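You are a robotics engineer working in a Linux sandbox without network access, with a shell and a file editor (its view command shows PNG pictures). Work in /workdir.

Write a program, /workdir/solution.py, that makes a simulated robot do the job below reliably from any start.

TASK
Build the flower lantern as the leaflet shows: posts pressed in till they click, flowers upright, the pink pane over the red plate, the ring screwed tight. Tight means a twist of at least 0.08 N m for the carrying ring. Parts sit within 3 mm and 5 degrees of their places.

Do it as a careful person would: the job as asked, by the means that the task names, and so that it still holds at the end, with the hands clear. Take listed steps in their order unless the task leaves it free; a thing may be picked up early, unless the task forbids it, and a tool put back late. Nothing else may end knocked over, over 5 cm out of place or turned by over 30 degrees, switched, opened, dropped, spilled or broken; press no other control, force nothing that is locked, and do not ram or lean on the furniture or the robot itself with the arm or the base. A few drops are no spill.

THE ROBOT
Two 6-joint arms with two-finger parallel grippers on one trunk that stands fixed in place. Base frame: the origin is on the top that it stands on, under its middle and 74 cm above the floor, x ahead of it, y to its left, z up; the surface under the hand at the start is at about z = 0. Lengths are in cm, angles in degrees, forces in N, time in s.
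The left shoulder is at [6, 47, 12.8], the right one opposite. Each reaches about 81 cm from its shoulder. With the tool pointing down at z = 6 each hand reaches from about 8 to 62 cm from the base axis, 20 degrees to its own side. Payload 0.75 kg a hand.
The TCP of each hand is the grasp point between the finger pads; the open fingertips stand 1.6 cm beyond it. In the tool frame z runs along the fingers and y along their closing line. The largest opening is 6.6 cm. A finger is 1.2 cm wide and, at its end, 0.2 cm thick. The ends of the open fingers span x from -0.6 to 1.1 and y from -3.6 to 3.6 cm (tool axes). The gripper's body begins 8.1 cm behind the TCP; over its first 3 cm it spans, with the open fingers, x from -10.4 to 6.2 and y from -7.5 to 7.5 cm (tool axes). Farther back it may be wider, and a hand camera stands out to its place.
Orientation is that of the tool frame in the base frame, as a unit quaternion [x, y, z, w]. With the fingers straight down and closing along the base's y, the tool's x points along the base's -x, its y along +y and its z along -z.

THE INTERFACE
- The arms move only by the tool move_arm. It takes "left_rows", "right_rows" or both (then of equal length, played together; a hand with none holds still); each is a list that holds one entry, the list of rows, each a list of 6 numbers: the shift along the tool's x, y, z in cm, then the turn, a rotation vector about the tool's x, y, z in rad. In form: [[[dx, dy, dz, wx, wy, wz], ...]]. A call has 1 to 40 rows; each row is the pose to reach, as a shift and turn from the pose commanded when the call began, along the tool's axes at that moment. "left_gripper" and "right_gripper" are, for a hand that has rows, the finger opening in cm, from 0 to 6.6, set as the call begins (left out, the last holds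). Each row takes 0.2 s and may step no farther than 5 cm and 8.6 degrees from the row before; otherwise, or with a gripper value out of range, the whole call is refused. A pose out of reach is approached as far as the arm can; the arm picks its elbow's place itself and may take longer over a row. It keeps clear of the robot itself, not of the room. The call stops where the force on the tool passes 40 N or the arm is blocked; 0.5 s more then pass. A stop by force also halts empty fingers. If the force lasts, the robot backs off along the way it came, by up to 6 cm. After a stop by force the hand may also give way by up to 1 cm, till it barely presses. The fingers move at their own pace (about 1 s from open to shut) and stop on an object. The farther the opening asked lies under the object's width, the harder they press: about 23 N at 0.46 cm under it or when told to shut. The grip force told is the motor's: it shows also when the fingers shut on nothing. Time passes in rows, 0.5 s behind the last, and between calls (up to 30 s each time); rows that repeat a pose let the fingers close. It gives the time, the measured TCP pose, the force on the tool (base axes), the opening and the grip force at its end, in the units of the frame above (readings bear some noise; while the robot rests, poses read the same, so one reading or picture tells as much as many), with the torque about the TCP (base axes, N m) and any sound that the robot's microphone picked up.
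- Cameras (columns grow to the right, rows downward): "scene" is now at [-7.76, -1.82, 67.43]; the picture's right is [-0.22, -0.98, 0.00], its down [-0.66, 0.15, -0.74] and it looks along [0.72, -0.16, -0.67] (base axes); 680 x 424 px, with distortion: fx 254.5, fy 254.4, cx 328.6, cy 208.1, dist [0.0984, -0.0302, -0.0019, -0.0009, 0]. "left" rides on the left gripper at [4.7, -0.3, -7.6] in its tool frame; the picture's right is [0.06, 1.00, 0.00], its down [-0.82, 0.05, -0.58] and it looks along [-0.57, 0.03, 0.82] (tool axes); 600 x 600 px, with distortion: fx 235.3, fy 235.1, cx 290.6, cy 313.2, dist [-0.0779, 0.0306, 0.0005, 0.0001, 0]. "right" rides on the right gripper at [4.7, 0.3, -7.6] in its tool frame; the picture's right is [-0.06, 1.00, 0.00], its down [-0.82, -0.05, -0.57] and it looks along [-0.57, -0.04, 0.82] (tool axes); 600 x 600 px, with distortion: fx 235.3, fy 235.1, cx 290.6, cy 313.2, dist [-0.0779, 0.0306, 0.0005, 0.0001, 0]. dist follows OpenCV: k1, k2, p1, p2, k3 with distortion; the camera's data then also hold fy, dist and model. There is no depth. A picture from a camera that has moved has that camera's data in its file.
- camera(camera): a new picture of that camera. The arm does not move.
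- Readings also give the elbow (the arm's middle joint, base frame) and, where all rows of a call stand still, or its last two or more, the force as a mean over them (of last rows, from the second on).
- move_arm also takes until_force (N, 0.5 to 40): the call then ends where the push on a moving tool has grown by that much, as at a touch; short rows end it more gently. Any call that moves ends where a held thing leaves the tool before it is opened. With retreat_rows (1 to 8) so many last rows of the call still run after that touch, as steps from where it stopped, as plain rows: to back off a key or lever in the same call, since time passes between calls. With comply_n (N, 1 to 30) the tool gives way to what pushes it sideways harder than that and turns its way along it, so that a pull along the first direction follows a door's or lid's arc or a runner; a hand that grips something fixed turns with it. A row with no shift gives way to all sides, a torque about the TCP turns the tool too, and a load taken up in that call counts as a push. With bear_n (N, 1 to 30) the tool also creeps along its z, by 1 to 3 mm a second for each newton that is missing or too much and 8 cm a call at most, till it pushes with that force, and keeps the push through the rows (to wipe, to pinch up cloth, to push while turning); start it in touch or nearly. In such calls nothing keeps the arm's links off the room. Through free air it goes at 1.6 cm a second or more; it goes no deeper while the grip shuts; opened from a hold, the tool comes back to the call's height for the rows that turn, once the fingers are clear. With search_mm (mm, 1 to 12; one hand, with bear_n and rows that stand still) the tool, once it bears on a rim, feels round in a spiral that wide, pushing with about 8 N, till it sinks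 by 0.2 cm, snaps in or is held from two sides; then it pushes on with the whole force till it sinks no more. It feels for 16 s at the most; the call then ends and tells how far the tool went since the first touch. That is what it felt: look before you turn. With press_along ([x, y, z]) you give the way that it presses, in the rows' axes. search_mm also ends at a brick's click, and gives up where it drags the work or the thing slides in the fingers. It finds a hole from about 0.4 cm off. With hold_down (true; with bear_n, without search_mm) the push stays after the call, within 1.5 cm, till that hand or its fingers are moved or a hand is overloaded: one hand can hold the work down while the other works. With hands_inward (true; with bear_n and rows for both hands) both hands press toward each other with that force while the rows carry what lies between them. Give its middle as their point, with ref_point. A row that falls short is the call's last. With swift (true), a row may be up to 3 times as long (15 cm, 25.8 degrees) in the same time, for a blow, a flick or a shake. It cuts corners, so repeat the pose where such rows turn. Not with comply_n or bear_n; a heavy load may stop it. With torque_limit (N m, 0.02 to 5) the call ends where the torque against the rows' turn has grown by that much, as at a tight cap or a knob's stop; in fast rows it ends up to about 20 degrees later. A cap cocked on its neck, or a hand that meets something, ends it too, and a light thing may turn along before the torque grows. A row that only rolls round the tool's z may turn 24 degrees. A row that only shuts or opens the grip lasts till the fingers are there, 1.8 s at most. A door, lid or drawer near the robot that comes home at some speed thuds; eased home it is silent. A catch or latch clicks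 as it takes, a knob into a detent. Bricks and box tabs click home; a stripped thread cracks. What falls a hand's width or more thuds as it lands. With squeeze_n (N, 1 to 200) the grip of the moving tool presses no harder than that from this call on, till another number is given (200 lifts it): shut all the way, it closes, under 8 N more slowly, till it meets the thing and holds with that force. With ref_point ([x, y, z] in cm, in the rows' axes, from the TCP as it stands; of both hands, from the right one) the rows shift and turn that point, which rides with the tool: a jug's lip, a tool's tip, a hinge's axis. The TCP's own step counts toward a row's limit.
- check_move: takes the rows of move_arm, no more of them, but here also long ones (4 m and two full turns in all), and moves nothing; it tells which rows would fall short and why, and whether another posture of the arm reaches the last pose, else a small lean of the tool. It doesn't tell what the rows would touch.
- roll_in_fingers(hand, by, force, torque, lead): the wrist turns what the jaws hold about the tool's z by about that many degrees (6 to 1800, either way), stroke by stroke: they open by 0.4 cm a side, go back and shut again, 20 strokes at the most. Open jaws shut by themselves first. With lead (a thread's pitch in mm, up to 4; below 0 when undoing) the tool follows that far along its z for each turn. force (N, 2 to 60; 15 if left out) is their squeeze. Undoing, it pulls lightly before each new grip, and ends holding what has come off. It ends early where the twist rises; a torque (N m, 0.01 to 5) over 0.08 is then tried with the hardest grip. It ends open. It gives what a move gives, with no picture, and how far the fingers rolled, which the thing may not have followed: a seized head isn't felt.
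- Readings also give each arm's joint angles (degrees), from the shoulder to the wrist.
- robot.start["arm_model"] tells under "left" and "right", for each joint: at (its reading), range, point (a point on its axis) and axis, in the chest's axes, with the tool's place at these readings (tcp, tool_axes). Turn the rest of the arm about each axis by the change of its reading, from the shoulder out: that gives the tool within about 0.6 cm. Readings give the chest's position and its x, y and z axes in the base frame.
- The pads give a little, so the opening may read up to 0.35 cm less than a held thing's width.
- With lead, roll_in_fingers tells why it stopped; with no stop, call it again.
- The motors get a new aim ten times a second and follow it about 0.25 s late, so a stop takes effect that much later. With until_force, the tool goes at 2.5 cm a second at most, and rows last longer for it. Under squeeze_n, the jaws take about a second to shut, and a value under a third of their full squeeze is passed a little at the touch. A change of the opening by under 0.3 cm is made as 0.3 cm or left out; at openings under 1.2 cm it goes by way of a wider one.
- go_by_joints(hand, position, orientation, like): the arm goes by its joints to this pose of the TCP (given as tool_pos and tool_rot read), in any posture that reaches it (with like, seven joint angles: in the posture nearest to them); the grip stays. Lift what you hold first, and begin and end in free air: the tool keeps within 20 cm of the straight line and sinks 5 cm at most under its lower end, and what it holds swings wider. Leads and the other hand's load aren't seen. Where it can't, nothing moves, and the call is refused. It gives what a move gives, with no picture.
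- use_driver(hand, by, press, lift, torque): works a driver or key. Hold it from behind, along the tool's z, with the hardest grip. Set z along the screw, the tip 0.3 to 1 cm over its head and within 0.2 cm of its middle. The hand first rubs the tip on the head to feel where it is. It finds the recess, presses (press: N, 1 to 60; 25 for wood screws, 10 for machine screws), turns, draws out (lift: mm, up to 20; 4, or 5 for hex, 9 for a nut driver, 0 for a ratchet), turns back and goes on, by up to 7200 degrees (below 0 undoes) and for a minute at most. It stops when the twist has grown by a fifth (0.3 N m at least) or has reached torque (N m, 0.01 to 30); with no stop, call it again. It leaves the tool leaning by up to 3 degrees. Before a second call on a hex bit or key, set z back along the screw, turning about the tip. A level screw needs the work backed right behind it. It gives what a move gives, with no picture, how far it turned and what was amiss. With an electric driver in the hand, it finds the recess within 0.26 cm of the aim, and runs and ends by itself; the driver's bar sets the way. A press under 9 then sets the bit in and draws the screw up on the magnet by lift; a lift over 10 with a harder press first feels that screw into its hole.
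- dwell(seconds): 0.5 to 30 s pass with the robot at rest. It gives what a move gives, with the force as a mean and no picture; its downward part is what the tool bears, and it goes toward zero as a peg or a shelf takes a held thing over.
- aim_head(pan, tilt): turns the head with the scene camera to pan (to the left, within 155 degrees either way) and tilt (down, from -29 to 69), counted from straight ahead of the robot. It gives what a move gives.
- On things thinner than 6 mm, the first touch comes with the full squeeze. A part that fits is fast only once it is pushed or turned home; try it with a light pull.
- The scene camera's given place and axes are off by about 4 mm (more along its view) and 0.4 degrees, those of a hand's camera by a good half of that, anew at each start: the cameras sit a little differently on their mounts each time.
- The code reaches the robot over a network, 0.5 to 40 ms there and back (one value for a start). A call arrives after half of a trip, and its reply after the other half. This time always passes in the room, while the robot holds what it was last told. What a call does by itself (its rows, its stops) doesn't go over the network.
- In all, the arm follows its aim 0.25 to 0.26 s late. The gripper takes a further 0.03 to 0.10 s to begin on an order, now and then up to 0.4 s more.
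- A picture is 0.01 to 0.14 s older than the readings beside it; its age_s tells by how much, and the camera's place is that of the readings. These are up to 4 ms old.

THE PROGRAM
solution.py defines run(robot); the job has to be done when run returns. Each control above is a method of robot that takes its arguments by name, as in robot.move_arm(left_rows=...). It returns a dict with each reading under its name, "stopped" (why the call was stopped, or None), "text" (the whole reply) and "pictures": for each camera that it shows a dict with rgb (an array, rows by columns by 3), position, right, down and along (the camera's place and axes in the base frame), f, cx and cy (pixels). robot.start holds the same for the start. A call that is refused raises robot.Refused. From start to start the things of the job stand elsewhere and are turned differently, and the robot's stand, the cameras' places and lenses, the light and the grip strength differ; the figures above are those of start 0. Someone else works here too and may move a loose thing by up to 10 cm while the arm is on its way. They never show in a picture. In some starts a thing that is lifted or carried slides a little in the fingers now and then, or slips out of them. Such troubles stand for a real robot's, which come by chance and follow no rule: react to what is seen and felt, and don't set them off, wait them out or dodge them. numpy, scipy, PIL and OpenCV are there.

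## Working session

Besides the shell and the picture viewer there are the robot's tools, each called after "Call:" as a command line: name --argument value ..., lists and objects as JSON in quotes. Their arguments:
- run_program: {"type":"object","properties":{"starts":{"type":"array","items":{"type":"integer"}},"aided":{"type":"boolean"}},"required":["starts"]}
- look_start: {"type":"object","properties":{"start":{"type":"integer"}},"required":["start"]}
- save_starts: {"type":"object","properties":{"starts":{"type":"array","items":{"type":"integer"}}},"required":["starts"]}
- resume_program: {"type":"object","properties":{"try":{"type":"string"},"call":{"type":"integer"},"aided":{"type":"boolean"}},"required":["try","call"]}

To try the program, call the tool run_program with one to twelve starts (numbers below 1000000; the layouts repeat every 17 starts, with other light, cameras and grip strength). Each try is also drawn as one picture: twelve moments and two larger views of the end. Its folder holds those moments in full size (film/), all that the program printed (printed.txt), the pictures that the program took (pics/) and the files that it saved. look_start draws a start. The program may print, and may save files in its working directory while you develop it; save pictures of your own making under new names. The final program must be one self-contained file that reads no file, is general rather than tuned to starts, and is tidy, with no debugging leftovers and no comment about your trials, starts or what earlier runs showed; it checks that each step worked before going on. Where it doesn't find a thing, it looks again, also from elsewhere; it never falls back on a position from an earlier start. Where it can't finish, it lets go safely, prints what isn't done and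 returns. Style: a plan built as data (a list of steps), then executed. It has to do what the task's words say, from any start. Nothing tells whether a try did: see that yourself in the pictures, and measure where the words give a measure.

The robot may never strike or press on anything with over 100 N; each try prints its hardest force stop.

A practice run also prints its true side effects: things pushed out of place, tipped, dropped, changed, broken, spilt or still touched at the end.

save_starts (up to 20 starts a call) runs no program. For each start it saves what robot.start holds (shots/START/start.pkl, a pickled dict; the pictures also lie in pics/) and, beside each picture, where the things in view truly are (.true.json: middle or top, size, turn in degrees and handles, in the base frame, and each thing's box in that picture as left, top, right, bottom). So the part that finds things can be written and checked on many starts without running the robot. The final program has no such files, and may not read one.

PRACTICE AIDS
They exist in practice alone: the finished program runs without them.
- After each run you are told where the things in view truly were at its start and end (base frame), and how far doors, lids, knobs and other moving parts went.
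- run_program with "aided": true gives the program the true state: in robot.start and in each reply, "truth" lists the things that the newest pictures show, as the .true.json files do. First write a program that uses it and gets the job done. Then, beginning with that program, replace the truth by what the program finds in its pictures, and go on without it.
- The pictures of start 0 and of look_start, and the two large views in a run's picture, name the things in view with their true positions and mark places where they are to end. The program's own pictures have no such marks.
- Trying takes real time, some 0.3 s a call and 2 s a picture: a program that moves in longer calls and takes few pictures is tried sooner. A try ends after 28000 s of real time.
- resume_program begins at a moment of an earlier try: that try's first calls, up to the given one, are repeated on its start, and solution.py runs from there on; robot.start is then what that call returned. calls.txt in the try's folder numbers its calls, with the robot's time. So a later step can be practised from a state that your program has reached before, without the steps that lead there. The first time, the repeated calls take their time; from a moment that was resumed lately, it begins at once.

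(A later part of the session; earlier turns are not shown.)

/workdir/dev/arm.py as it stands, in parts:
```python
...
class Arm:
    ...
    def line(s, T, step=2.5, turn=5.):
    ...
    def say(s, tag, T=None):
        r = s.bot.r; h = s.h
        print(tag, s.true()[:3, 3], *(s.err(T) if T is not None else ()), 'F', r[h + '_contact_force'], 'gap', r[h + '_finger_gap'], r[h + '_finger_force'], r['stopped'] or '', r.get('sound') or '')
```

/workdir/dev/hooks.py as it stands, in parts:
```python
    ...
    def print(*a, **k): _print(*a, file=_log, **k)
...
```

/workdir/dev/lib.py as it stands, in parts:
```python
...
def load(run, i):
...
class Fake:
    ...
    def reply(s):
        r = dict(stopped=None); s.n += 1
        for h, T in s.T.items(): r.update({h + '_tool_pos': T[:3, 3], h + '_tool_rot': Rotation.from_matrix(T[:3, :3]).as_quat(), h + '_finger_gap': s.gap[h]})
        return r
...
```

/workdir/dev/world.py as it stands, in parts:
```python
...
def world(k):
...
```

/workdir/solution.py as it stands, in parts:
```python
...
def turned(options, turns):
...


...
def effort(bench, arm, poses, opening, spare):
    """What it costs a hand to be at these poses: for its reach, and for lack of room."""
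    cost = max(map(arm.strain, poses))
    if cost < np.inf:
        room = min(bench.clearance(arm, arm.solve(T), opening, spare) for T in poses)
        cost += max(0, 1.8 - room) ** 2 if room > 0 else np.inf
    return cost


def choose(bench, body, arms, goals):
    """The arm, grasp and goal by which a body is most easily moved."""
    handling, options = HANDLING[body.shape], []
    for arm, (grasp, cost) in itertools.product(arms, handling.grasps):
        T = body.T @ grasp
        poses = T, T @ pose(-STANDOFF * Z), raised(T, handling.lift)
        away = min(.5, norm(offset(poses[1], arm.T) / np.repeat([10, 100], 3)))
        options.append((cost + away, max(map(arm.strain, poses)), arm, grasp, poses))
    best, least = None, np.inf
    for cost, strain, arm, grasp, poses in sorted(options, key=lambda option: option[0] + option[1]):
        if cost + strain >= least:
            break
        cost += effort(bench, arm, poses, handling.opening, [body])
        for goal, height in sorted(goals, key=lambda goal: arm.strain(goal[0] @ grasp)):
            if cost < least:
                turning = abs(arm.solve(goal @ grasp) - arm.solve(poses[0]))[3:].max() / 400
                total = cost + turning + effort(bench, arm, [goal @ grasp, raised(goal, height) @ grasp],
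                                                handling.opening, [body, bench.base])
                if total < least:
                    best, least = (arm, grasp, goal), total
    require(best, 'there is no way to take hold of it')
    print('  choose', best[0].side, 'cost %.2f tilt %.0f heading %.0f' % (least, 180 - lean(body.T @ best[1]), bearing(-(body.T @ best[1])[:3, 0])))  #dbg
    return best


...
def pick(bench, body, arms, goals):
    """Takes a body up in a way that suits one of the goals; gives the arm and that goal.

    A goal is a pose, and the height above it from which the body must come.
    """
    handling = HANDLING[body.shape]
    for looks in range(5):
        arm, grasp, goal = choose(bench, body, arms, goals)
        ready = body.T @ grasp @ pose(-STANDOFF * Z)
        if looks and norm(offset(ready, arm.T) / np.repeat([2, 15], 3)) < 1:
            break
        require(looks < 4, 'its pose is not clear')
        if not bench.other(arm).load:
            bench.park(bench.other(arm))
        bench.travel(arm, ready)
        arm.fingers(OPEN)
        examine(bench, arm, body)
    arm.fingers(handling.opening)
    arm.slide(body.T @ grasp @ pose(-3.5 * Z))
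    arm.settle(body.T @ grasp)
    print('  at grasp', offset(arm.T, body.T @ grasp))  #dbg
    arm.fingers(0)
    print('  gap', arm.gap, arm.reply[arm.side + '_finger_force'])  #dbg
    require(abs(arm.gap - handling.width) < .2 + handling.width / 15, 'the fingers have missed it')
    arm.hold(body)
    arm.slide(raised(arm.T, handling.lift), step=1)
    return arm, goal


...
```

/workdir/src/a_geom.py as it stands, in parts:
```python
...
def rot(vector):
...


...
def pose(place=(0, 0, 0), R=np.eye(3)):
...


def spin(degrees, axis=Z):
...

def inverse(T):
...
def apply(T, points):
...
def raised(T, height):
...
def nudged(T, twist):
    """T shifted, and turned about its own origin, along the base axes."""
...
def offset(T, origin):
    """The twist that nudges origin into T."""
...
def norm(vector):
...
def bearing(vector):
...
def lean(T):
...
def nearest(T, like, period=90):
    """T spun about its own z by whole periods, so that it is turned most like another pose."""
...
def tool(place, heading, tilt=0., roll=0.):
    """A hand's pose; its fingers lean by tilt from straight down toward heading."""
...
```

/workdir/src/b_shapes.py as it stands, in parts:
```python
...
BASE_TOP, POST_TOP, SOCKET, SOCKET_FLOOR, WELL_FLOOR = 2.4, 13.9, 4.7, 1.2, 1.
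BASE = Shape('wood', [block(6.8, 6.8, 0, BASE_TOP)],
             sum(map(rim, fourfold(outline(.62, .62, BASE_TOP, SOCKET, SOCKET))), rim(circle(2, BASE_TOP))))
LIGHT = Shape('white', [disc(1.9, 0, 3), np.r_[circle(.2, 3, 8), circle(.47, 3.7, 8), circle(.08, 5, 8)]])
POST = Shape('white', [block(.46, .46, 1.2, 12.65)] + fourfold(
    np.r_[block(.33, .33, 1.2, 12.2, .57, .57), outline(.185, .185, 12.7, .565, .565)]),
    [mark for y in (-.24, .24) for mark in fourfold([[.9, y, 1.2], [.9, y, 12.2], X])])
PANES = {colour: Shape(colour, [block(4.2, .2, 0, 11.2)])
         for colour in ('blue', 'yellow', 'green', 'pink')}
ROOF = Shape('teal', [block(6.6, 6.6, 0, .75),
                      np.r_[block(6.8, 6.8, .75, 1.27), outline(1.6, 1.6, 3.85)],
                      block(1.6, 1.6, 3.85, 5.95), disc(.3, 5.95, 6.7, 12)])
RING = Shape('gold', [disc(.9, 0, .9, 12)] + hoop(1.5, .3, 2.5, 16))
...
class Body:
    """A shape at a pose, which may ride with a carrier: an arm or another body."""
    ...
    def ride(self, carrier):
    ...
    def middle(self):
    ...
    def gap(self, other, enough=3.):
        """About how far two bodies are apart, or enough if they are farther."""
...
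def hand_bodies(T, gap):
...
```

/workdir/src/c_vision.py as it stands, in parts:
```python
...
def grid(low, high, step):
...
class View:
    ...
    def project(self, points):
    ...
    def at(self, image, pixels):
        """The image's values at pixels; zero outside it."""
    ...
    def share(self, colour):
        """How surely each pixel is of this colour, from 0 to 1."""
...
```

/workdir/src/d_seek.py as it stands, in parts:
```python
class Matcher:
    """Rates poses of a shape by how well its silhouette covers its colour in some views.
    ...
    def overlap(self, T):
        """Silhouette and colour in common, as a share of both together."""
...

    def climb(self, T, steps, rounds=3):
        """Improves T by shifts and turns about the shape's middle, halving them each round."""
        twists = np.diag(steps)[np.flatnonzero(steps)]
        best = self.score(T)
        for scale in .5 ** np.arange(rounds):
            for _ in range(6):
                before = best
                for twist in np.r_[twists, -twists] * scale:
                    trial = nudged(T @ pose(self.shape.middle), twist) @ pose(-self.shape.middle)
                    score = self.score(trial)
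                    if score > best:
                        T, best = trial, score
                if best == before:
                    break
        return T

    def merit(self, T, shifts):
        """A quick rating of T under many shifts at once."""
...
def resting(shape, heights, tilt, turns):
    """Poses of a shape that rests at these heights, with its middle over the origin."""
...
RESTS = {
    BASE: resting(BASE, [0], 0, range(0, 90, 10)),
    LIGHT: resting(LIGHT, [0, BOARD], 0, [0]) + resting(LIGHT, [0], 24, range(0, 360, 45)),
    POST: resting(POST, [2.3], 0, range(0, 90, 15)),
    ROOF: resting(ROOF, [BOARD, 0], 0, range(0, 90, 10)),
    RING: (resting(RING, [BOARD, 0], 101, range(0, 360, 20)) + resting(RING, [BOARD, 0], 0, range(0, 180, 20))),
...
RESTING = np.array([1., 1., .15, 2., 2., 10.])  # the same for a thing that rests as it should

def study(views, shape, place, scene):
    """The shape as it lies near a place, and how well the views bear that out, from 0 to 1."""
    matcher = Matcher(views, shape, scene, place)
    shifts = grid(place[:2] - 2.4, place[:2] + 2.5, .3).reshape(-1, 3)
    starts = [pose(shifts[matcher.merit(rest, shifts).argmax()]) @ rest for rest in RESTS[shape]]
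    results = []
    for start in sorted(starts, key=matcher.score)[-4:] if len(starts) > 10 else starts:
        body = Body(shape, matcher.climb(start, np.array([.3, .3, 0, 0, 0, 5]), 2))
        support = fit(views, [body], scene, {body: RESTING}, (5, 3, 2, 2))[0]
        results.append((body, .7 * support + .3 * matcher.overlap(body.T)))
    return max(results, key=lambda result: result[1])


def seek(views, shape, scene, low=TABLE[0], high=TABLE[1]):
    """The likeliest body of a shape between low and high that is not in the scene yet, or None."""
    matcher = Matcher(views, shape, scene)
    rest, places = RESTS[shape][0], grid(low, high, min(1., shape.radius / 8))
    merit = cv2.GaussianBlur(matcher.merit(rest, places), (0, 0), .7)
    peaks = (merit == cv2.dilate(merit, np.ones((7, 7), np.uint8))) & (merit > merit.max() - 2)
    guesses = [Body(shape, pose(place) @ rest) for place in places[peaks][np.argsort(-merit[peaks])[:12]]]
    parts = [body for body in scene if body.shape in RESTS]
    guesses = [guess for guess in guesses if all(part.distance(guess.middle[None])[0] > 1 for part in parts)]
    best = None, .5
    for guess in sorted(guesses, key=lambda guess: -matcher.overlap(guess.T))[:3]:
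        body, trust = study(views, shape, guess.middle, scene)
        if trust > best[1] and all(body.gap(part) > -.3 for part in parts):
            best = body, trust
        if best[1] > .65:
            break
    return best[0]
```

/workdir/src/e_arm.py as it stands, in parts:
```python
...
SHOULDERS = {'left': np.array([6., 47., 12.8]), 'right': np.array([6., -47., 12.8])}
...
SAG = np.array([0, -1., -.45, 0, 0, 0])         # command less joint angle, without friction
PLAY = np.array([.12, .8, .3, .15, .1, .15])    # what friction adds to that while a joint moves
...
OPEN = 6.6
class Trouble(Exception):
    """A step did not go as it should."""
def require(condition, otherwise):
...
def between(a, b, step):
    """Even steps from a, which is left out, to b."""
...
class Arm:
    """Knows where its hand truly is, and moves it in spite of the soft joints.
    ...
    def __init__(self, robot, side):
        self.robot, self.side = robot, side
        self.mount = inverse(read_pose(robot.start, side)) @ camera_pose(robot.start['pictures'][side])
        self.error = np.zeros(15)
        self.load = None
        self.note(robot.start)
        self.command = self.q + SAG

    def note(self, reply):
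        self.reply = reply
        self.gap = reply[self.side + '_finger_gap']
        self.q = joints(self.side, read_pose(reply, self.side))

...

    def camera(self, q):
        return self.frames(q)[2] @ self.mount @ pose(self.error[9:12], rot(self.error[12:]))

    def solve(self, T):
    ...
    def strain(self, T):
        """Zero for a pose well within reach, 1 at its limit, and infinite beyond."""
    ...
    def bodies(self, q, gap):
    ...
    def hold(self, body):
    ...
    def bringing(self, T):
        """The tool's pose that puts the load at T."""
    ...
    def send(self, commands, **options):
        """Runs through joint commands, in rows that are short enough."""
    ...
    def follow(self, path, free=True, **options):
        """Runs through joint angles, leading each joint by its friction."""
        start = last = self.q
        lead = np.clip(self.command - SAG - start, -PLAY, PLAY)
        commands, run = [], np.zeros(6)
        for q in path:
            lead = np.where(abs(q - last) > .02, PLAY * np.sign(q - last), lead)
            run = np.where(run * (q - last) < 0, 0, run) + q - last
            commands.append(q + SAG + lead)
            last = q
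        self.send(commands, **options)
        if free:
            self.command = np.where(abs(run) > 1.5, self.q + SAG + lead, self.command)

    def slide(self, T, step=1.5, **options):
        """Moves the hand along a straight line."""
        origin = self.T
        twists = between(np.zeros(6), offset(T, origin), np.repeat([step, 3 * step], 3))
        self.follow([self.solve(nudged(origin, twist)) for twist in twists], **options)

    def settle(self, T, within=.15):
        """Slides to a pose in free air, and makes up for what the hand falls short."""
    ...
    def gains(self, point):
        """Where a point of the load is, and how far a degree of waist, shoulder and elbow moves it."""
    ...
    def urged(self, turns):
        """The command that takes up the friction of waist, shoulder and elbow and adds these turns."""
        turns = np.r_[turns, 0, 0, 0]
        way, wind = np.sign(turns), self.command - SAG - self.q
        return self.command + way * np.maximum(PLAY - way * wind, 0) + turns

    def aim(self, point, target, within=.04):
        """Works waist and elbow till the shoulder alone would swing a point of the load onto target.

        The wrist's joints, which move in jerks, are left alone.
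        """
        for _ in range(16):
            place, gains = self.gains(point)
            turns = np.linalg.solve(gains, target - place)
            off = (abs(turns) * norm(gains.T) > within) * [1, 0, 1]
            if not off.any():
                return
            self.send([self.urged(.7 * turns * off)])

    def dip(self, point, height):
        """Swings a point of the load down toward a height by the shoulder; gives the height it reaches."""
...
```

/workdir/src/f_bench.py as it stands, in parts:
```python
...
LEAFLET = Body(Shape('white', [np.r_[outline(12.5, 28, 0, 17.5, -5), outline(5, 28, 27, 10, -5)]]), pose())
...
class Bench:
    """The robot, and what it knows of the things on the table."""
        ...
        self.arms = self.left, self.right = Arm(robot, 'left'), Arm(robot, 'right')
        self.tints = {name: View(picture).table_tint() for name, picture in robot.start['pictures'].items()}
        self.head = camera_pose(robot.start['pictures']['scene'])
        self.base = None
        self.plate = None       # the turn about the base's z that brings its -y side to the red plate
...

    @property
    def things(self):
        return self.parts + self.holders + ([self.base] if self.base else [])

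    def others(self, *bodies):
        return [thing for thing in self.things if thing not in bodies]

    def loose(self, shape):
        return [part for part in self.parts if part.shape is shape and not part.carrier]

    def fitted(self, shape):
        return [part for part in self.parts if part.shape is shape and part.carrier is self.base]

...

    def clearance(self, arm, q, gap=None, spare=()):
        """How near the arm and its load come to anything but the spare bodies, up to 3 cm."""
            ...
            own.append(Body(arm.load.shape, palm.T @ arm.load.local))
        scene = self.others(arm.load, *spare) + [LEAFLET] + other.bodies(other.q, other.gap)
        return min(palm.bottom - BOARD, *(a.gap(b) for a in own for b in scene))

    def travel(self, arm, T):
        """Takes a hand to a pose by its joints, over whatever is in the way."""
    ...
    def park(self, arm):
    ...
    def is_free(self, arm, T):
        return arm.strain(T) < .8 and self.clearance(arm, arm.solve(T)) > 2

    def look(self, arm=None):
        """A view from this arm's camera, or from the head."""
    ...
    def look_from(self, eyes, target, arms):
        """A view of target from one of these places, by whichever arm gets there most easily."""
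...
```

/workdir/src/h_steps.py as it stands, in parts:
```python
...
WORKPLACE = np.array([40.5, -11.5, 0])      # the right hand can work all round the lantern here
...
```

```bash
cd /workdir; sed -i 's/^if __name__ == .__main__.:/if len(sys.argv) > 1 and sys.argv[1] == "all":/' dev/world.py; cat > dev/t.py <<'EOF'
exec(open('/workdir/dev/world.py').read())
from scipy.optimize import differential_evolution
for k in (4, 11):
    b = world(k); L = b.loose(LIGHT)[0]; b.base.T = pose(WORKPLACE)
    P = b.loose(PANES['yellow'])[0]
    print(k, L.T[:3,3], lean(L.T), 'pane', P.T[:3,3], bearing(P.T[:3,0]), 'light in pane frame', apply(inverse(P.T), L.middle))
    near = [t for t in b.others(L) if norm(t.middle - L.middle) < 20]
    for name, zt, op in (('body', 2.0, 4.7), ('flame', 3.3, 2)):
      for side in (0, 15):
        def T_of(x): return L.T @ tool(zt * Z, x[0], x[1]) @ spin(x[2], X) @ spin(180 * (x[4] > .5)) @ pose((x[3], 0, -1.6))
        def f(x):
            T = T_of(x); q = b.left.solve(T); w = norm(T[:3,3] - 20 * T[:3,2] - SHOULDERS['left'])
            c = min(a.gap(o) for a in hand_bodies(T, op) for o in near)
            return -min(c, 60.2 - w)
        r = differential_evolution(f, [(-180, 180), (0, 70), (-side - .01, side), (-.4, .4), (0, 1)], seed=0, maxiter=25, popsize=12, polish=False)
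        print('  ', name, side, 'clear %.2f' % -r.fun, r.x, 'strain %.2f' % b.left.strain(T_of(r.x)))
EOF
python dev/t.py; python - <<'EOF'
import cv2, numpy as np
ims=[cv2.imread(f'/workdir/shots/{k}/pics/000_scene.png')[170:330,120:300] for k in (4,11)]
cv2.imwrite('/workdir/v/a.png', cv2.resize(np.hstack(ims),None,fx=3,fy=3,interpolation=cv2.INTER_CUBIC))
EOF
```

```text
4 [57.9 17.6  0.9] 0.0 pane [53.8 21.6  0.9] 91.0 light in pane frame [-4.07 -4.03  2.5 ]
   body 0 clear 0.52 [79.64  4.4  -0.01  0.4   0.88] strain 0.88
   body 15 clear 0.69 [81.35  0.39  7.47 -0.02  0.79] strain 0.83
   flame 0 clear 0.77 [-23.07  69.78  -0.01  -0.11   0.53] strain inf
   flame 15 clear 0.87 [-6.93 69.85 14.89 -0.36  0.91] strain inf
11 [60.03 16.23  0.7 ] 23.00000000000001 pane [54.6 20.6  0.9] 94.0 light in pane frame [-4.74 -6.08  2.1 ]
   body 0 clear 0.63 [-91.01  66.84  -0.01   0.39   0.58] strain inf
   body 15 clear 0.69 [-77.6   68.96  13.51  -0.37   0.04] strain inf
   flame 0 clear 0.87 [-51.42  36.71  -0.01  -0.4    0.12] strain 0.78
   flame 15 clear 1.02 [-75.47  68.87  13.44  -0.24   0.46] strain inf
```

View /workdir/v/a.png

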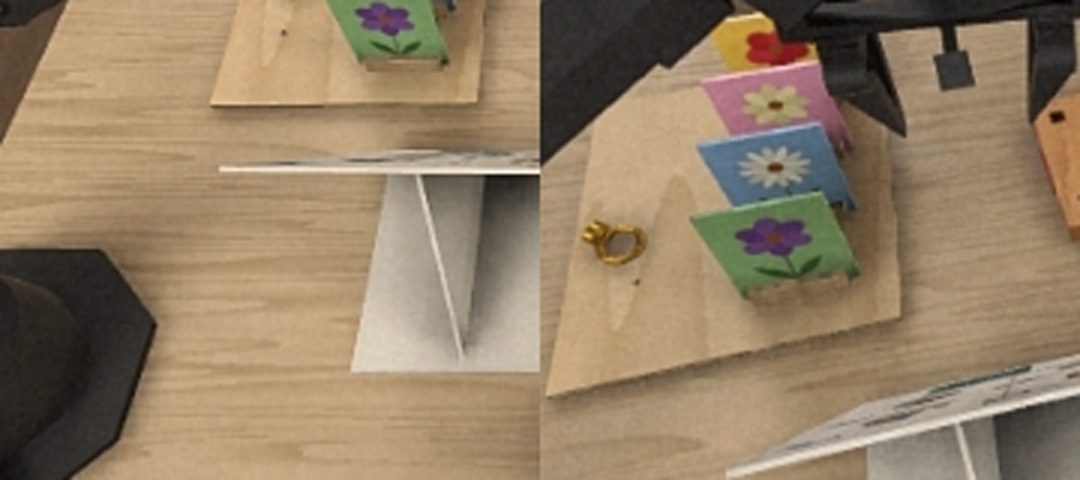

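```bash
cd /workdir; python - <<'EOF'
import re
def sub(f, a, b):
    s = open(f).read(); assert a in s, (f, a); open(f, 'w').write(s.replace(a, b))
E = 'src/e_arm.py'
sub(E, """        self.load = None
        self.note(robot.start)""", """        self.load, self.grip, self.clicked = None, None, False
        self.note(robot.start)""")
sub(E, """        self.reply = reply
""", """        self.reply = reply
        self.clicked |= any(sound in str(reply.get('heard')) for sound in ('snap', 'click'))
""")
sub(E, """            self.command = np.where(abs(run) > 1.5, self.q + SAG + lead, self.command)""",
"""            self.command = self.q + SAG + np.where(abs(run) > 1.5, lead, self.wind.clip(-PLAY, PLAY))""")
sub(E, """        lead = np.clip(self.command - SAG - start, -PLAY, PLAY)
""", """        lead = self.wind.clip(-PLAY, PLAY)
""")
sub(E, "        start = last = self.q\n", "        last = self.q\n")
sub(E, """    def camera(self, q):""", """    @property
    def wind(self):
        \"\"\"How far the command is wound up against each joint.\"\"\"
        return self.command - SAG - self.q

    def camera(self, q):""")
sub(E, """        way, wind = np.sign(turns), self.command - SAG - self.q
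        return self.command + way * np.maximum(PLAY - way * wind, 0) + turns""", """        way = np.sign(turns)
        return self.command + way * np.maximum(PLAY - way * self.wind, 0) + turns""")
sub(E, """            if not off.any():""", """            print('    aim', turns * norm(gains.T), self.wind[:3])  #dbg
            if not off.any():""")
sub(E, "for _ in range(16):", "for _ in range(10):")
sub(E, """    def slide(self, T, step=1.5, **options):
        \"\"\"Moves the hand along a straight line.\"\"\"
        origin = self.T
        twists = between(np.zeros(6), offset(T, origin), np.repeat([step, 3 * step], 3))
        self.follow([self.solve(nudged(origin, twist)) for twist in twists], **options)
""", """    def slide(self, *poses, step=1.5, **options):
        \"\"\"Moves the hand along straight lines.\"\"\"
        self.follow([self.solve(nudged(a, twist)) for a, b in zip((self.T, *poses), poses)
                     for twist in between(np.zeros(6), offset(b, a), np.repeat([step, 3 * step], 3))], **options)
""")
open(E, 'w').write(open('/dev/stdin').read()) if False else None
s = open(E).read().rstrip('\n') + '''

    def press(self, steps):
        """Pushes down by steps till something clicks, keeping the hand from straying; then eases off."""
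        start = self.T
        for _ in range(steps):
            if not self.clicked:
                twist = .7 * offset(start, self.T)
                twist[2] = -.35
                self.send([self.command + self.solve(nudged(self.T, twist)) - self.q])
                print('    press', offset(self.T, start), self.reply[self.side + '_contact_force'], self.wind)  #dbg
        self.send([self.q + SAG])


'''
open(E, 'w').write(s)

D = 'src/d_seek.py'
sub(D, '''    def climb(self, T, steps, rounds=3):
        """Improves T by shifts and turns about the shape's middle, halving them each round."""
''', '''    def climb(self, T, steps, rounds=3, frame=None):
        """Improves T by shifts and turns in a frame, or about the shape's middle, halving them each round."""
        frame = pose(apply(T, self.shape.middle)) if frame is None else frame
''')
sub(D, "trial = nudged(T @ pose(self.shape.middle), twist) @ pose(-self.shape.middle)", "trial = frame @ pose(twist[:3], rot(twist[3:])) @ inverse(frame) @ T")
sub(D, '''def study(views, shape, place, scene):
    """The shape as it lies near a place, and how well the views bear that out, from 0 to 1."""
    matcher = Matcher(views, shape, scene, place)
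    shifts = grid(place[:2] - 2.4, place[:2] + 2.5, .3).reshape(-1, 3)
    starts = [pose(shifts[matcher.merit(rest, shifts).argmax()]) @ rest for rest in RESTS[shape]]
    results = []
    for start in sorted(starts, key=matcher.score)[-4:] if len(starts) > 10 else starts:
        body = Body(shape, matcher.climb(start, np.array([.3, .3, 0, 0, 0, 5]), 2))
        support = fit(views, [body], scene, {body: RESTING}, (5, 3, 2, 2))[0]
        results.append((body, .7 * support + .3 * matcher.overlap(body.T)))
    return max(results, key=lambda result: result[1])
''', '''def study(views, guess, scene):
    """A body as it rests near a guess, and how well the views bear that out, from 0 to 1."""
    def rated(T):
        body = Body(shape, T)
        support = fit(views, [body], scene, {body: RESTING}, (5, 3, 2, 2))[0]
        return body, .7 * support + .3 * matcher.overlap(body.T)

    shape, place = guess.shape, guess.middle
    matcher = Matcher(views, shape, scene, place)
    results = [rated(guess.T)]
    if results[0][1] < .85:
        shifts = grid(place[:2] - 2.4, place[:2] + 2.5, .3).reshape(-1, 3)
        starts = [pose(shifts[matcher.merit(rest, shifts).argmax()]) @ rest for rest in RESTS[shape]]
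        for start in sorted(starts, key=matcher.score)[-4:] if len(starts) > 10 else starts:
            results.append(rated(matcher.climb(start, np.array([.3, .3, 0, 0, 0, 5]), 2)))
    return max(results, key=lambda result: result[1])
''')
sub(D, "study(views, shape, guess.middle, scene)", "study(views, guess, scene)")

F = 'src/f_bench.py'
sub(F, '''    def clearance(self, arm, q, gap=None, spare=()):''', '''    def part(self, shape):
        """A part of this shape that is still to be fitted: one in a hand, or else the leftmost."""
        parts = [part for part in self.parts if part.shape is shape and part.carrier is not self.base]
        require(parts, 'the part is not in sight')
        return max(parts, key=lambda part: (part.carrier is not None, part.middle[1]))

    def clearance(self, arm, q, gap=None, spare=()):''')
sub(F, '''        scene = self.others(arm.load, *spare) + [LEAFLET] + other.bodies(other.q, other.gap)
''', '''        scene = self.others(arm.load, *spare) + [LEAFLET]
        if other not in spare:
            scene += other.bodies(other.q, other.gap)
''')
sub(F, '''    def loose(self, shape):
        return [part for part in self.parts if part.shape is shape and not part.carrier]

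''', '')
sub(F, '''        return arm.strain(T) < .8 and self.clearance(arm, arm.solve(T)) > 2
''', '''        return arm.strain(T) < .8 and self.clearance(arm, arm.solve(T), spare=[self.other(arm)]) > 2
''')
EOF
cat > src/g_hand.py <<'EOF'
# ---------------------------------------------------------------------------------- handling

# A way to take a part: the tool's pose in the part's frame, what speaks against it, the opening
# to come with, the opening that then holds the part, and how far the part is lifted at first.
Grip = collections.namedtuple('Grip', 'T cost opening width lift')


def grips(point, headings, tilts, depth, opening, width, lift, cost=0.):
    """Grips whose fingers cross a point depth beyond the TCP; the first tilt is the best."""
    return [Grip(tool(point, heading, tilt) @ pose(-depth * Z), cost + abs(tilt - tilts[0]) / 40,
                 opening, width, lift) for heading in headings for tilt in tilts]


HALVES, QUARTERS, ALL_ROUND = (0, 180), (0, 90, 180, 270), range(0, 360, 15)
BASE_GRIPS = [grip for turn in QUARTERS for grip in grips(
    apply(spin(turn), (0, -4.4, 1.6)), (turn, turn + 180), (20, 10, 30, 40), 1.6, OPEN, 4.85, .4)]
LIGHT_GRIPS = grips(2.2 * Z, ALL_ROUND, (25, 0, 12, 35, 45, 55), 1, 5.2, 3.65, 4)
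POST_GRIPS = grips(11.4 * Z, QUARTERS, (15, 5, 25, 35), 0, 4, 1.75, 3)
PANE_SIDE_GRIPS = [grip for turn in HALVES for height in (8.6, 9.4) for grip in grips(
    apply(spin(turn), (-3.8, 0, height)), [turn], (70, 65, 75), 0, 2, .35, 13.5)]
PANE_TOP_GRIPS = grips(10.4 * Z, HALVES, (25, 20), .4, 2, .35, 0)
ROOF_GRIPS = grips(5.3 * Z, QUARTERS, (25, 15, 35), .8, 5, 3.15, 4)
STANDING_RING_GRIPS = grips(2.5 * Z, (90, 270), (50, 40), 1, 5, 3.45, 4)
LYING_RING_GRIPS = [grip._replace(T=grip.T @ spin(turn)) for turn in HALVES
                    for grip in grips(2.5 * Z, (90, 270), (95, 101, 90), 1.15, 5, 3.45, 5)]
RING_TOP_GRIPS = grips(2.9 * Z, HALVES, [0], 0, 2, .4, 0)

STANDOFF = 5.5      # how far from a part the hand stops to look
NEAR = np.array([.5, .5, .4, 2., 2., 3.])       # the doubt in a pose just found
STEADY = np.array([.3, .3, .2, .4, .4, 1.5])    # the same for the base


def effort(bench, arm, poses, opening, spare):
    """What it costs a hand to be at these poses: for its reach, and for lack of room."""
    cost = max(map(arm.strain, poses))
    if cost < np.inf:
        room = min(bench.clearance(arm, arm.solve(T), opening, spare) for T in poses)
        cost += max(0, 1.8 - room) ** 2 if room > 0 else np.inf
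    return cost


def easiest(bench, arm, body, hold, goals, height, limit=np.inf):
    """The cost and index of the goal to which a hand that holds a body at hold brings it most easily.

    The body must come from height above the goal.
    """
    options, best = [], (limit, None)
    for index, goal in enumerate(goals):
        poses = goal @ hold, raised(goal, height) @ hold
        turning = abs(arm.solve(poses[0]) - arm.solve(body.T @ hold))[3:].max() / 400
        options.append((turning + max(map(arm.strain, poses)), turning, index, poses))
    for least, turning, index, poses in sorted(options, key=lambda option: option[0]):
        if least < best[0]:
            cost = turning + effort(bench, arm, poses, 3., [body, bench.base, bench.other(arm)])
            best = (cost, index) if cost < best[0] else best
    return best


def choose(bench, body, arms, ways, goals, height):
    """The arm and the grip by which a body is most easily brought to one of the goals, or None."""
    options = []
    for arm, grip in itertools.product(arms, ways):
        T = body.T @ grip.T
        poses = T, T @ pose(-STANDOFF * Z), raised(T, grip.lift)
        cost = grip.cost + min(.5, norm(offset(poses[1], arm.T) / np.repeat([10, 100], 3)))
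        options.append((cost + max(map(arm.strain, poses)), cost, arm, grip, poses))
    best, limit = None, np.inf
    for least, cost, arm, grip, poses in sorted(options, key=lambda option: option[0]):
        if least < limit:
            other = bench.other(arm)
            cost += effort(bench, arm, poses, grip.opening, [body] if other.load else [body, other])
            more, index = easiest(bench, arm, body, grip.T, goals, height, limit - cost) if cost < limit else (0, None)
            if index is not None:
                best, limit = (arm, grip), cost + more
    if best: print('  choose', best[0].side, 'cost %.2f tilt %.0f heading %.0f' % (limit, 180 - lean(body.T @ best[1].T), bearing(-(body.T @ best[1].T)[:3, 0])))  #dbg
    return best


def measure(bench, view, body):
    """Corrects the pose of a body in the fingers, where it may have slid; tells how well the view agrees."""
    def rated(T, slack, reaches):
        body.T = T
        return fit([view], [body], others, {body: slack}, reaches)[0], body.T

    others, start = bench.others(body), body.T
    results = [rated(start, NEAR, (6, 4, 3, 2, 2))]
    if results[0][0] < .75:
        matcher = Matcher([view], body.shape, others, body.middle)
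        for T in (matcher.climb(start, np.array([.4, .2, .4, 0, 4, 0]), frame=body.carrier.T), start):
            results.append(rated(matcher.climb(T, np.array([.3, .3, .3, 2, 2, 2])), NEAR, (4, 3, 2, 2)))
    if body.shape is POST:
        T = max(results, key=lambda result: result[0])[1]
        results += [rated(T @ pose(shift * Z), NEAR / 3, (2, 2, 2)) for shift in (-.5, -.3, -.15, .15, .3, .5)]
    support, body.T = max(results, key=lambda result: result[0])
    print('  measure', view.number, '%.2f' % support, offset(body.T, start))  #dbg
    return support


def examine(bench, arm, body):
    """Finds from close by how a body lies, loose or in the other hand."""
    view, others = bench.look(arm), bench.others(body)
    if body.carrier:
        trust = measure(bench, view, body)
    else:
        seen, trust = study([view], body, others)
        if trust > .5:
            body.T = seen.T
            fit([view], [body], others, {body: NEAR}, (3, 2, 2))
    tell(bench, body, '  examine %d trust %.2f' % (view.number, trust))  #dbg
    require(trust > .5, 'the part is not where it was')


def pick(bench, body, arms, ways, goals, height):
    """Takes a body, from its place or from the other hand, by a grip that suits one of the goals."""
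    for looks in range(5):
        choice = choose(bench, body, arms, ways, goals, height)
        require(choice, 'there is no way to take hold of the part')
        arm, grip = choice
        ready, other = body.T @ grip.T @ pose(-STANDOFF * Z), bench.other(arm)
        if looks and norm(offset(ready, arm.T) / np.repeat([2, 15], 3)) < 1:
            break
        require(looks < 4, 'it is not clear how the part lies')
        if not other.load:
            bench.park(other)
        bench.travel(arm, ready)
        arm.fingers(min(OPEN, grip.opening + 2.6))
        examine(bench, arm, body)
    arm.fingers(grip.opening)
    arm.slide(body.T @ grip.T @ pose(-3.5 * Z), body.T @ grip.T)
    arm.settle(body.T @ grip.T)
    print('  at grasp', offset(arm.T, body.T @ grip.T))  #dbg
    arm.fingers(0)
    print('  gap', arm.gap, arm.reply[arm.side + '_finger_force'], offset(arm.T, body.T @ grip.T))  #dbg
    arm.grip = grip
    if not max(.15, grip.width * .93 - .2) < arm.gap < grip.width * 1.07 + .25:
        release(arm)
        raise Trouble('the fingers have missed the part')
    arm.hold(body)
    if other.load is body:
        release(other)
        bench.park(other)
    else:
        arm.slide(raised(arm.T, grip.lift), step=1)


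def take(bench, body, arms, ways, goals, height):
    """Has a body in one of these hands; gives that arm, and the goal that it reaches most easily."""
    if body.carrier not in arms:
        pick(bench, body, arms, ways, goals, height)
    arm = body.carrier
    index = easiest(bench, arm, body, inverse(body.local), goals, height)[1]
    require(index is not None, 'the part cannot be brought to its place')
    return arm, goals[index]


def release(arm):
    """Opens the fingers and draws back."""
    arm.fingers(arm.grip.opening)
    arm.slide(arm.T @ pose(-STANDOFF * Z))


def set_down(bench, arm, T):
    bench.travel(arm, arm.bringing(raised(T, 4)))
    arm.slide(arm.bringing(raised(T, .3)), step=1, free=False)
    release(arm)


def check(bench, arm):
    """Measures the load and the lantern in one picture."""
    view, base = bench.look(arm), bench.base
    before = base.T  #dbg
    require(measure(bench, view, arm.load) > .5, 'the part is not seen in the fingers')
    marks = [base] + bench.fitted(POST) + bench.fitted(ROOF)
    support = fit([view], marks, bench.things, {base: STEADY}, (6, 4, 3, 2, 2))
    print('  check', np.array(support), 'base', offset(base.T, before))  #dbg
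    require(max(support) > .6, 'the lantern is not where it was')


EOF
cat > src/h_steps.py <<'EOF'
# ------------------------------------------------------------------------------------- steps

WORKPLACE = np.array([40.5, -11.5, 0])      # the right hand can work all round the lantern here
MEETING = np.array([38., 0., 10.])          # where the left hand passes a pane to the right
ROOF_SEAT = POST_TOP - .75


def bring_base(bench):
    """Slides the base to where the right hand can work on it, with its sides along x and y."""
    base = bench.base

    def room(T):
        return min(Body(BASE, T).gap(other) - (2 if other.shape is LIGHT else 0) for other in bench.others(base))

    places = [pose(WORKPLACE + shift) for shift in sorted(grid((-2, -2), (2.1, 2.1), 1).reshape(-1, 3), key=norm)]
    place = max(places, key=lambda T: min(room(T), .8))
    arm, goal = take(bench, base, bench.arms, BASE_GRIPS, [place @ spin(turn) for turn in QUARTERS], 1)
    half = nudged(base.T, offset(raised(goal, .4), base.T) / 2)
    half = max((pose(shift) @ half for shift in (0 * X, 2 * Y, -2 * Y, 2 * X, -2 * X)), key=lambda T: min(room(T), .8))
    arm.slide(arm.bringing(half), arm.bringing(raised(goal, .4)), step=1)
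    arm.settle(arm.bringing(goal))
    release(arm)
    examine(bench, arm, base)
    base.T = nearest(base.T, place)
    require(norm(offset(base.T, place) / [1.5, 1.5, 1, 2, 2, 8]) < 1, 'the base has not followed')


def fetch(bench, shape, arms, ways, seat, turns, height):
    """Brings a part to height above its seat on the base; gives the arm, and the seat as it is turned."""
    base = bench.base
    arm, goal = take(bench, bench.part(shape), arms, ways, [base.T @ seat @ spin(turn) for turn in turns], height)
    seat = inverse(base.T) @ goal
    bench.park(bench.other(arm))
    bench.travel(arm, arm.bringing(raised(base.T @ seat, height)))
    return arm, seat


def enter(bench, arm, mouth, point, within):
    """Feeds a point of the load into its opening; mouth is the load's pose on the base as it gets there."""
    target = apply(bench.base.T @ mouth, point)
    arm.settle(arm.bringing(raised(bench.base.T @ mouth, .5)))
    arm.aim(point, target, within)
    print('  aimed', arm.gains(point)[0] - target, offset(arm.load.T, bench.base.T @ mouth)[3:])  #dbg
    for push in (.5, .8):
        height = arm.dip(point, target[2] - push)
        print('  dip', arm.gains(point)[0] - target, arm.reply[arm.side + '_contact_force'], arm.wind)  #dbg
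        if height < target[2] - .3:
            return True
    return False


def lodge(bench, arm, mouth, point, within):
    """Looks, aims and tries till the load has entered its opening."""
    check(bench, arm)
    for _ in range(6):
        arm.settle(arm.bringing(raised(bench.base.T @ mouth, .8)))
        check(bench, arm)
        if enter(bench, arm, mouth, point, within):
            return
    raise Trouble('the part does not enter its place')


def confirm(bench, arm, part, seat):
    """Makes sure by a picture that a part sits in its place."""
    view, base = bench.look(arm), bench.base
    part.ride(base)
    part.local = seat
    marks = [base] + [post for post in bench.fitted(POST) if post is not part]
    fit([view], marks, bench.things, {base: STEADY}, (6, 4, 3, 2, 2))
    support = fit([view], [part], bench.things, {part: NEAR}, (4, 3, 2, 2))[0]
    error = offset(part.local, seat)
    tell(bench, part, '  confirm %d %.2f %s' % (view.number, support, error))  #dbg
    part.local = seat
    if support < .5 or norm(error[:3]) > .5 or norm(error[3:5]) > 4:
        part.ride(None)
        raise Trouble('the part does not sit in its place')


def fit_light(bench):
    arm, seat = fetch(bench, LIGHT, bench.arms, LIGHT_GRIPS, pose(WELL_FLOOR * Z), ALL_ROUND, 4.5)
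    light = arm.load
    lodge(bench, arm, raised(seat, BASE_TOP - WELL_FLOOR), np.zeros(3), .08)
    arm.slide(arm.bringing(raised(bench.base.T @ seat, .25)), step=.5, free=False)
    release(arm)
    confirm(bench, arm, light, seat)


def fit_post(bench, x, y):
    """Sets a post into a socket and presses it in till it clicks."""
    socket = pose((x * SOCKET, y * SOCKET, SOCKET_FLOOR))
    arm, seat = fetch(bench, POST, [bench.right], POST_GRIPS, socket, QUARTERS, 4)
    post, arm.clicked = arm.load, False
    lodge(bench, arm, raised(seat, BASE_TOP - SOCKET_FLOOR), np.zeros(3), .05)
    arm.slide(arm.bringing(raised(bench.base.T @ seat, .1)), step=.4, free=False)
    arm.press(6)
    print('  clicked', arm.clicked)  #dbg
    release(arm)
    confirm(bench, arm, post, seat)
    if not arm.clicked:
        top = apply(post.T, 12.7 * Z)
        heading = bearing(top - SHOULDERS[arm.side])
        tip = tool(top, heading, 8) @ pose(-1.6 * Z)
        arm.fingers(0)
        arm.slide(raised(tip, 1.5))
        arm.settle(raised(tip, .6))
        arm.slide(tip, free=False)
        arm.press(6)
        arm.slide(raised(tip, 4))
        print('  clicked', arm.clicked)  #dbg


def find_plate(bench):
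    """Looks at the sides of the base in turn for the red plate."""
    base = bench.base
    for turn in (0, 270, 180, 90):
        side = base.T @ spin(turn)
        eyes = [apply(side, (x, -7 - out, height)) for x in (0, -7, 7) for out, height in ((14, 24), (9, 26))]
        view = bench.look_from(eyes, apply(side, (0, -7, 1.2)), bench.arms)
        fit([view], [base] + bench.fitted(POST), bench.things, {view: STEADY})
        samples = apply(side, [(x, -6.9, z) for x in (-1.2, -.6, 0, .6, 1.2) for z in (.8, 1.2, 1.6)])
        print('  plate', view.number, turn, view.at(view.share('red'), view.project(samples)).mean())  #dbg
        if view.at(view.share('red'), view.project(samples)).mean() > .4:
            bench.plate = turn
            return
    raise Trouble('the red plate is not in sight')


def offer(bench, part, ways, goals):
    """Has the left hand hold a part out to the right hand, unless that has it already."""
    if part.carrier is not bench.right:
        arm, goal = take(bench, part, [bench.left], ways, goals, 0)
        require(measure(bench, bench.look(arm), part) > .5, 'the part is not seen in the fingers')
        bench.park(bench.right)
        bench.travel(arm, arm.bringing(goal))


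def fit_pane(bench, colour, turn):
    """Slides a pane down between two posts, at a turn from the red plate."""
    pane, base = bench.part(PANES[colour]), bench.base
    offer(bench, pane, PANE_SIDE_GRIPS, [pose(MEETING) @ spin(90 + half) for half in HALVES])
    slot = spin(bench.plate + turn) @ pose((0, -SOCKET, BASE_TOP))
    arm, seat = fetch(bench, pane.shape, [bench.right], PANE_TOP_GRIPS, slot, HALVES, 14)
    checkpoint(bench, 'above_' + colour)  #dbg
    near = np.sign(apply(inverse(pane.T), arm.camera(arm.q)[:3, 3])[0])
    corner = near * 4.2 * X

    def cocked(angle, inward, depth):
        """The pane with its near corner lowest, inward of the groove's floor and depth below its mouth."""
        place = corner - near * (inward - .05) * X + (POST_TOP - BASE_TOP - depth) * Z
        return seat @ pose(place) @ spin(near * angle, Y) @ pose(-corner)

    lodge(bench, arm, cocked(4.5, .22, 0), corner, .05)
    arm.slide(*(arm.bringing(base.T @ cocked(*stage))
                for stage in ((4.5, -.15, .5), (4, -.15, 1.1), (0, .05, 2.5))), step=.3, free=False)
    print('  in', offset(pane.T, base.T @ cocked(0, .05, 2.5)), arm.reply['right_contact_force'], arm.wind)  #dbg
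    check(bench, arm)
    tell(bench, pane, '  in %s' % offset(pane.T, base.T @ cocked(0, .05, 2.5)))  #dbg
    require(norm(offset(pane.T, base.T @ cocked(0, .05, 2.5)) / [.6, .6, .8, 4, 4, 4]) < 1, 'the pane is stuck')
    arm.slide(arm.bringing(raised(base.T @ seat, .2)), step=.8, free=False)
    print('  down', offset(pane.T, base.T @ seat), arm.reply['right_contact_force'], arm.wind)  #dbg
    release(arm)
    confirm(bench, arm, pane, seat)


def fit_roof(bench):
    arm, seat = fetch(bench, ROOF, [bench.right], ROOF_GRIPS, pose(ROOF_SEAT * Z), QUARTERS, 4)
    roof = arm.load
    checkpoint(bench, 'above_roof')  #dbg
    lodge(bench, arm, raised(seat, POST_TOP - ROOF_SEAT), np.zeros(3), .06)
    arm.slide(arm.bringing(bench.base.T @ seat), step=.4, free=False)
    release(arm)
    confirm(bench, arm, roof, seat)


def fit_ring(bench):
    ring = bench.part(RING)
    if not ring.carrier and lean(ring.T) < 45:
        place = np.r_[ring.middle[:2], ring.bottom]
        goals = [pose(place) @ T for tilt in (90, -90) for T in resting(RING, [0], tilt, ALL_ROUND)]
        arm, goal = take(bench, ring, [bench.left], STANDING_RING_GRIPS, goals, 4)
        set_down(bench, arm, goal)
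        examine(bench, arm, ring)
    offer(bench, ring, LYING_RING_GRIPS, [pose((33, -3, 21)) @ spin(turn) for turn in ALL_ROUND])
    seat = pose((ROOF_SEAT + 5.95) * Z)
    arm, seat = fetch(bench, RING, [bench.right], RING_TOP_GRIPS, seat, ALL_ROUND, 3)
    checkpoint(bench, 'above_ring')  #dbg
    check(bench, arm)


EOF
cat > dev/x2.py <<'EOF'
STEPS = [('cal', Bench.calibrate), ('survey', Bench.survey), ('base', bring_base), ('light', fit_light),
         ('post1', fit_post, 1, 1), ('post2', fit_post, 1, -1), ('post3', fit_post, -1, 1), ('post4', fit_post, -1, -1),
         ('plate', find_plate), ('blue', fit_pane, 'blue', 180), ('yellow', fit_pane, 'yellow', -90), ('green', fit_pane, 'green', 90),
         ('pink', fit_pane, 'pink', 0), ('roof', fit_roof), ('ring', fit_ring)]
def go(b, first=None, last=None):
    names = [s[0] for s in STEPS]
    try:
        for name, f, *args in STEPS[names.index(first) if first else 0: names.index(last) + 1 if last else None]:
            f(b, *args); checkpoint(b, name)
    except Exception:
        print(traceback.format_exc()); checkpoint(b, 'fail')
EOF
cat > dev/t.py <<'EOF'
exec(open('/workdir/dev/world.py').read())
# dry run of the motions with perfect sight
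import types
def fake_look(self, arm=None): return types.SimpleNamespace(number=0, at=lambda *a: np.zeros(3), share=lambda c: 0, project=lambda p: p)
Bench.look = fake_look
def measure(*a): return 1
def examine(b, arm, body):
    if body.shape is RING and not body.carrier and lean(body.T) > 45:
        body.T = min((pose(np.r_[body.middle[:2], 0]) @ T for t in (101, -101) for T in resting(RING, [.9], t, range(0, 360, 5))), key=lambda T: norm(offset(T, body.T)))
def fit(v, bodies, *a): return [1] * len(bodies)
def checkpoint(*a): pass
def tell(*a): pass
_f = Arm.fingers
def fingers(self, opening, squeeze=200):
    _f(self, opening)
    if not opening: self.robot.r.gap[self.side] = self.gap = WIDTH[0]
Arm.fingers = fingers
WIDTH = [0]; _c = choose
def choose(*a):
    r = _c(*a)
    if r: WIDTH[0] = r[1].width
    return r
exec(open('/workdir/dev/x2.py').read())
_p = print
def print(*a):
    if VERB or 'choose' in str(a[0]): _p(*a)
VERB = 0
for k in map(int, sys.argv[1:]):
    b = world(k); b.plate = 0; _p('start', k)
    for name, f, *args in STEPS[2:]:
        t0, n0, r0 = time.time(), b.robot.n, b.robot.r.rows; b.right.clicked = True
        try: f(b, *args)
        except Trouble as e: _p('  TROUBLE', e, traceback.extract_tb(sys.exc_info()[2])[1:4])
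        _p(name, 'calls', b.robot.n - n0, 'rows', b.robot.r.rows - r0, 'cpu %.1f' % (time.time() - t0))
EOF
python dev/t.py 0 3 2>&1 | uniq | cut -c1-330
```

```text
start 0
  choose left cost 1.22 tilt 40 heading -101
  choose left cost 0.72 tilt 40 heading -101
Traceback (most recent call last):
  File "/workdir/dev/t.py", line 32, in <module>
    try: f(b, *args)
         ~^^^^^^^^^^
  File "/workdir/src/h_steps.py", line 17, in bring_base
    arm, goal = take(bench, base, bench.arms, BASE_GRIPS, [place @ spin(turn) for turn in QUARTERS], 1)
                ~~~~^^^^^^^^^^^^^^^^^^^^^^^^^^^^^^^^^^^^^^^^^^^^^^^^^^^^^^^^^^^^^^^^^^^^^^^^^^^^^^^^^^^
  File "/workdir/src/g_hand.py", line 149, in take
    pick(bench, body, arms, ways, goals, height)
    ~~~~^^^^^^^^^^^^^^^^^^^^^^^^^^^^^^^^^^^^^^^^
  File "/workdir/src/g_hand.py", line 133, in pick
    print('  gap', arm.gap, arm.reply[arm.side + '_finger_force'], offset(arm.T, body.T @ grip.T))  #dbg
                            ~~~~~~~~~^^^^^^^^^^^^^^^^^^^^^^^^^^^^
KeyError: 'left_finger_force'
```

```bash
cd /workdir; sed -i "s/h + '_finger_gap': s.gap\[h\]}/h + '_finger_gap': s.gap[h], h + '_finger_force': 0, h + '_contact_force': 0}/" dev/lib.py; cp dev/t.py dev/dry.py; python dev/dry.py 0 3 2>&1 | uniq | cut -c1-330
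```

```text
start 0
  choose left cost 1.22 tilt 40 heading -101
  choose left cost 0.72 tilt 40 heading -101
base calls 11 rows 47 cpu 1.7
  choose left cost 1.13 tilt 45 heading -75
  choose left cost 0.63 tilt 45 heading -75
light calls 15 rows 76 cpu 3.2
  choose right cost 0.81 tilt 25 heading 86
  choose right cost 0.31 tilt 25 heading 86
post1 calls 36 rows 100 cpu 1.4
  choose right cost 0.54 tilt 15 heading 86
  choose right cost 0.04 tilt 15 heading 86
post2 calls 35 rows 92 cpu 1.0
  choose right cost 0.60 tilt 15 heading 86
  choose right cost 0.10 tilt 15 heading 86
post3 calls 35 rows 91 cpu 1.1
  choose right cost 0.60 tilt 15 heading 86
  choose right cost 0.10 tilt 15 heading 86
post4 calls 35 rows 97 cpu 0.9
Traceback (most recent call last):
  File "/workdir/dev/dry.py", line 32, in <module>
    try: f(b, *args)
         ~^^^^^^^^^^
  File "/workdir/src/h_steps.py", line 119, in find_plate
    fit([view], [base] + bench.fitted(POST), bench.things, {view: STEADY})
                                                           ^^^^^^^^^^^^^^
TypeError: unhashable type: 'types.SimpleNamespace'
```

```bash
cd /workdir; python - <<'EOF'
s = open('dev/dry.py').read()
s = s.replace("def fake_look(self, arm=None): return types.SimpleNamespace(", "class NS(types.SimpleNamespace): __hash__ = object.__hash__\ndef fake_look(self, arm=None): return NS(")
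open('dev/dry.py','w').write(s)
EOF
python dev/dry.py 0 3 2>&1 | uniq | cut -c1-330 | grep -v post
```

```text
start 0
  choose left cost 1.22 tilt 40 heading -101
  choose left cost 0.72 tilt 40 heading -101
base calls 11 rows 47 cpu 1.7
  choose left cost 1.13 tilt 45 heading -75
  choose left cost 0.63 tilt 45 heading -75
light calls 15 rows 76 cpu 3.4
  choose right cost 0.81 tilt 25 heading 86
  choose right cost 0.31 tilt 25 heading 86
  choose right cost 0.54 tilt 15 heading 86
  choose right cost 0.04 tilt 15 heading 86
  choose right cost 0.60 tilt 15 heading 86
  choose right cost 0.10 tilt 15 heading 86
  choose right cost 0.60 tilt 15 heading 86
  choose right cost 0.10 tilt 15 heading 86
  TROUBLE the red plate is not in sight [<FrameSummary file /workdir/src/h_steps.py, line 125 in find_plate>]
plate calls 6 rows 91 cpu 2.6
  choose left cost 0.70 tilt 65 heading -94
  choose left cost 0.20 tilt 65 heading -94
  choose right cost 5.05 tilt 25 heading 90
  choose right cost 4.55 tilt 25 heading 90
blue calls 26 rows 184 cpu 1.8
  choose left cost 0.58 tilt 70 heading -94
  choose left cost 0.08 tilt 70 heading -94
  choose right cost 3.27 tilt 25 heading 90
  choose right cost 2.77 tilt 25 heading 90
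yellow calls 26 rows 175 cpu 1.5
  choose left cost 0.73 tilt 65 heading -94
  choose left cost 0.23 tilt 65 heading -94
  choose right cost 3.62 tilt 25 heading 90
  choose right cost 3.12 tilt 25 heading 90
green calls 26 rows 161 cpu 1.4
  choose left cost 0.57 tilt 70 heading -94
  choose left cost 0.07 tilt 70 heading -94
  choose right cost 3.49 tilt 25 heading 90
  choose right cost 2.99 tilt 25 heading 90
pink calls 26 rows 178 cpu 1.5
  choose right cost 0.59 tilt 25 heading -5
  choose right cost 0.09 tilt 25 heading -5
  TROUBLE the part cannot be brought to its place [<FrameSummary file /workdir/src/h_steps.py, line 166 in fit_roof>, <FrameSummary file /workdir/src/h_steps.py, line 31 in fetch>, <FrameSummary file /workdir/src/g_hand.py, line 152 in take>]
roof calls 7 rows 25 cpu 0.5
  choose left cost 1.47 tilt 50 heading -4
  choose left cost 0.97 tilt 50 heading -4
  choose left cost 0.84 tilt 6 heading 15
  choose left cost 0.34 tilt 6 heading 15
  TROUBLE there is no way to take hold of the part [<FrameSummary file /workdir/src/h_steps.py, line 185 in fit_ring>, <FrameSummary file /workdir/src/h_steps.py, line 31 in fetch>, <FrameSummary file /workdir/src/g_hand.py, line 149 in take>]
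ring calls 20 rows 148 cpu 2.9
start 3
  choose right cost 0.61 tilt 20 heading 134
  choose right cost 0.11 tilt 20 heading 134
base calls 11 rows 60 cpu 0.6
  choose left cost 1.32 tilt 45 heading 1
  choose left cost 0.82 tilt 45 heading 1
light calls 16 rows 86 cpu 4.0
  choose right cost 0.83 tilt 25 heading 92
  choose right cost 0.33 tilt 25 heading 92
  choose right cost 0.55 tilt 15 heading 92
  choose right cost 0.05 tilt 15 heading 92
  choose right cost 0.62 tilt 15 heading 92
  choose right cost 0.12 tilt 15 heading 92
  choose right cost 0.61 tilt 15 heading 92
  choose right cost 0.11 tilt 15 heading 92
  TROUBLE the red plate is not in sight [<FrameSummary file /workdir/src/h_steps.py, line 125 in find_plate>]
plate calls 6 rows 91 cpu 2.3
  choose left cost 0.56 tilt 70 heading -86
  choose left cost 0.06 tilt 70 heading -86
  choose right cost 5.05 tilt 25 heading 90
  choose right cost 4.55 tilt 25 heading 90
blue calls 26 rows 188 cpu 2.2
  choose left cost 0.56 tilt 70 heading -86
  choose left cost 0.06 tilt 70 heading -86
  choose right cost 3.27 tilt 25 heading 90
  choose right cost 2.77 tilt 25 heading 90
yellow calls 26 rows 174 cpu 2.4
  choose left cost 0.70 tilt 70 heading -86
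  choose left cost 0.20 tilt 70 heading -86
  choose right cost 3.62 tilt 25 heading 90
  choose right cost 3.12 tilt 25 heading 90
green calls 26 rows 165 cpu 2.6
  choose left cost 0.56 tilt 70 heading -86
  choose left cost 0.06 tilt 70 heading -86
  choose right cost 3.49 tilt 25 heading 90
  choose right cost 2.99 tilt 25 heading 90
pink calls 26 rows 179 cpu 2.3
  choose right cost 0.62 tilt 25 heading 7
  choose right cost 0.12 tilt 25 heading 7
  TROUBLE the part cannot be brought to its place [<FrameSummary file /workdir/src/h_steps.py, line 166 in fit_roof>, <FrameSummary file /workdir/src/h_steps.py, line 31 in fetch>, <FrameSummary file /workdir/src/g_hand.py, line 152 in take>]
roof calls 7 rows 30 cpu 0.7
  choose left cost 0.84 tilt 6 heading 16
  choose left cost 0.35 tilt 6 heading 15
  TROUBLE there is no way to take hold of the part [<FrameSummary file /workdir/src/h_steps.py, line 185 in fit_ring>, <FrameSummary file /workdir/src/h_steps.py, line 31 in fetch>, <FrameSummary file /workdir/src/g_hand.py, line 149 in take>]
ring calls 9 rows 73 cpu 1.4
```

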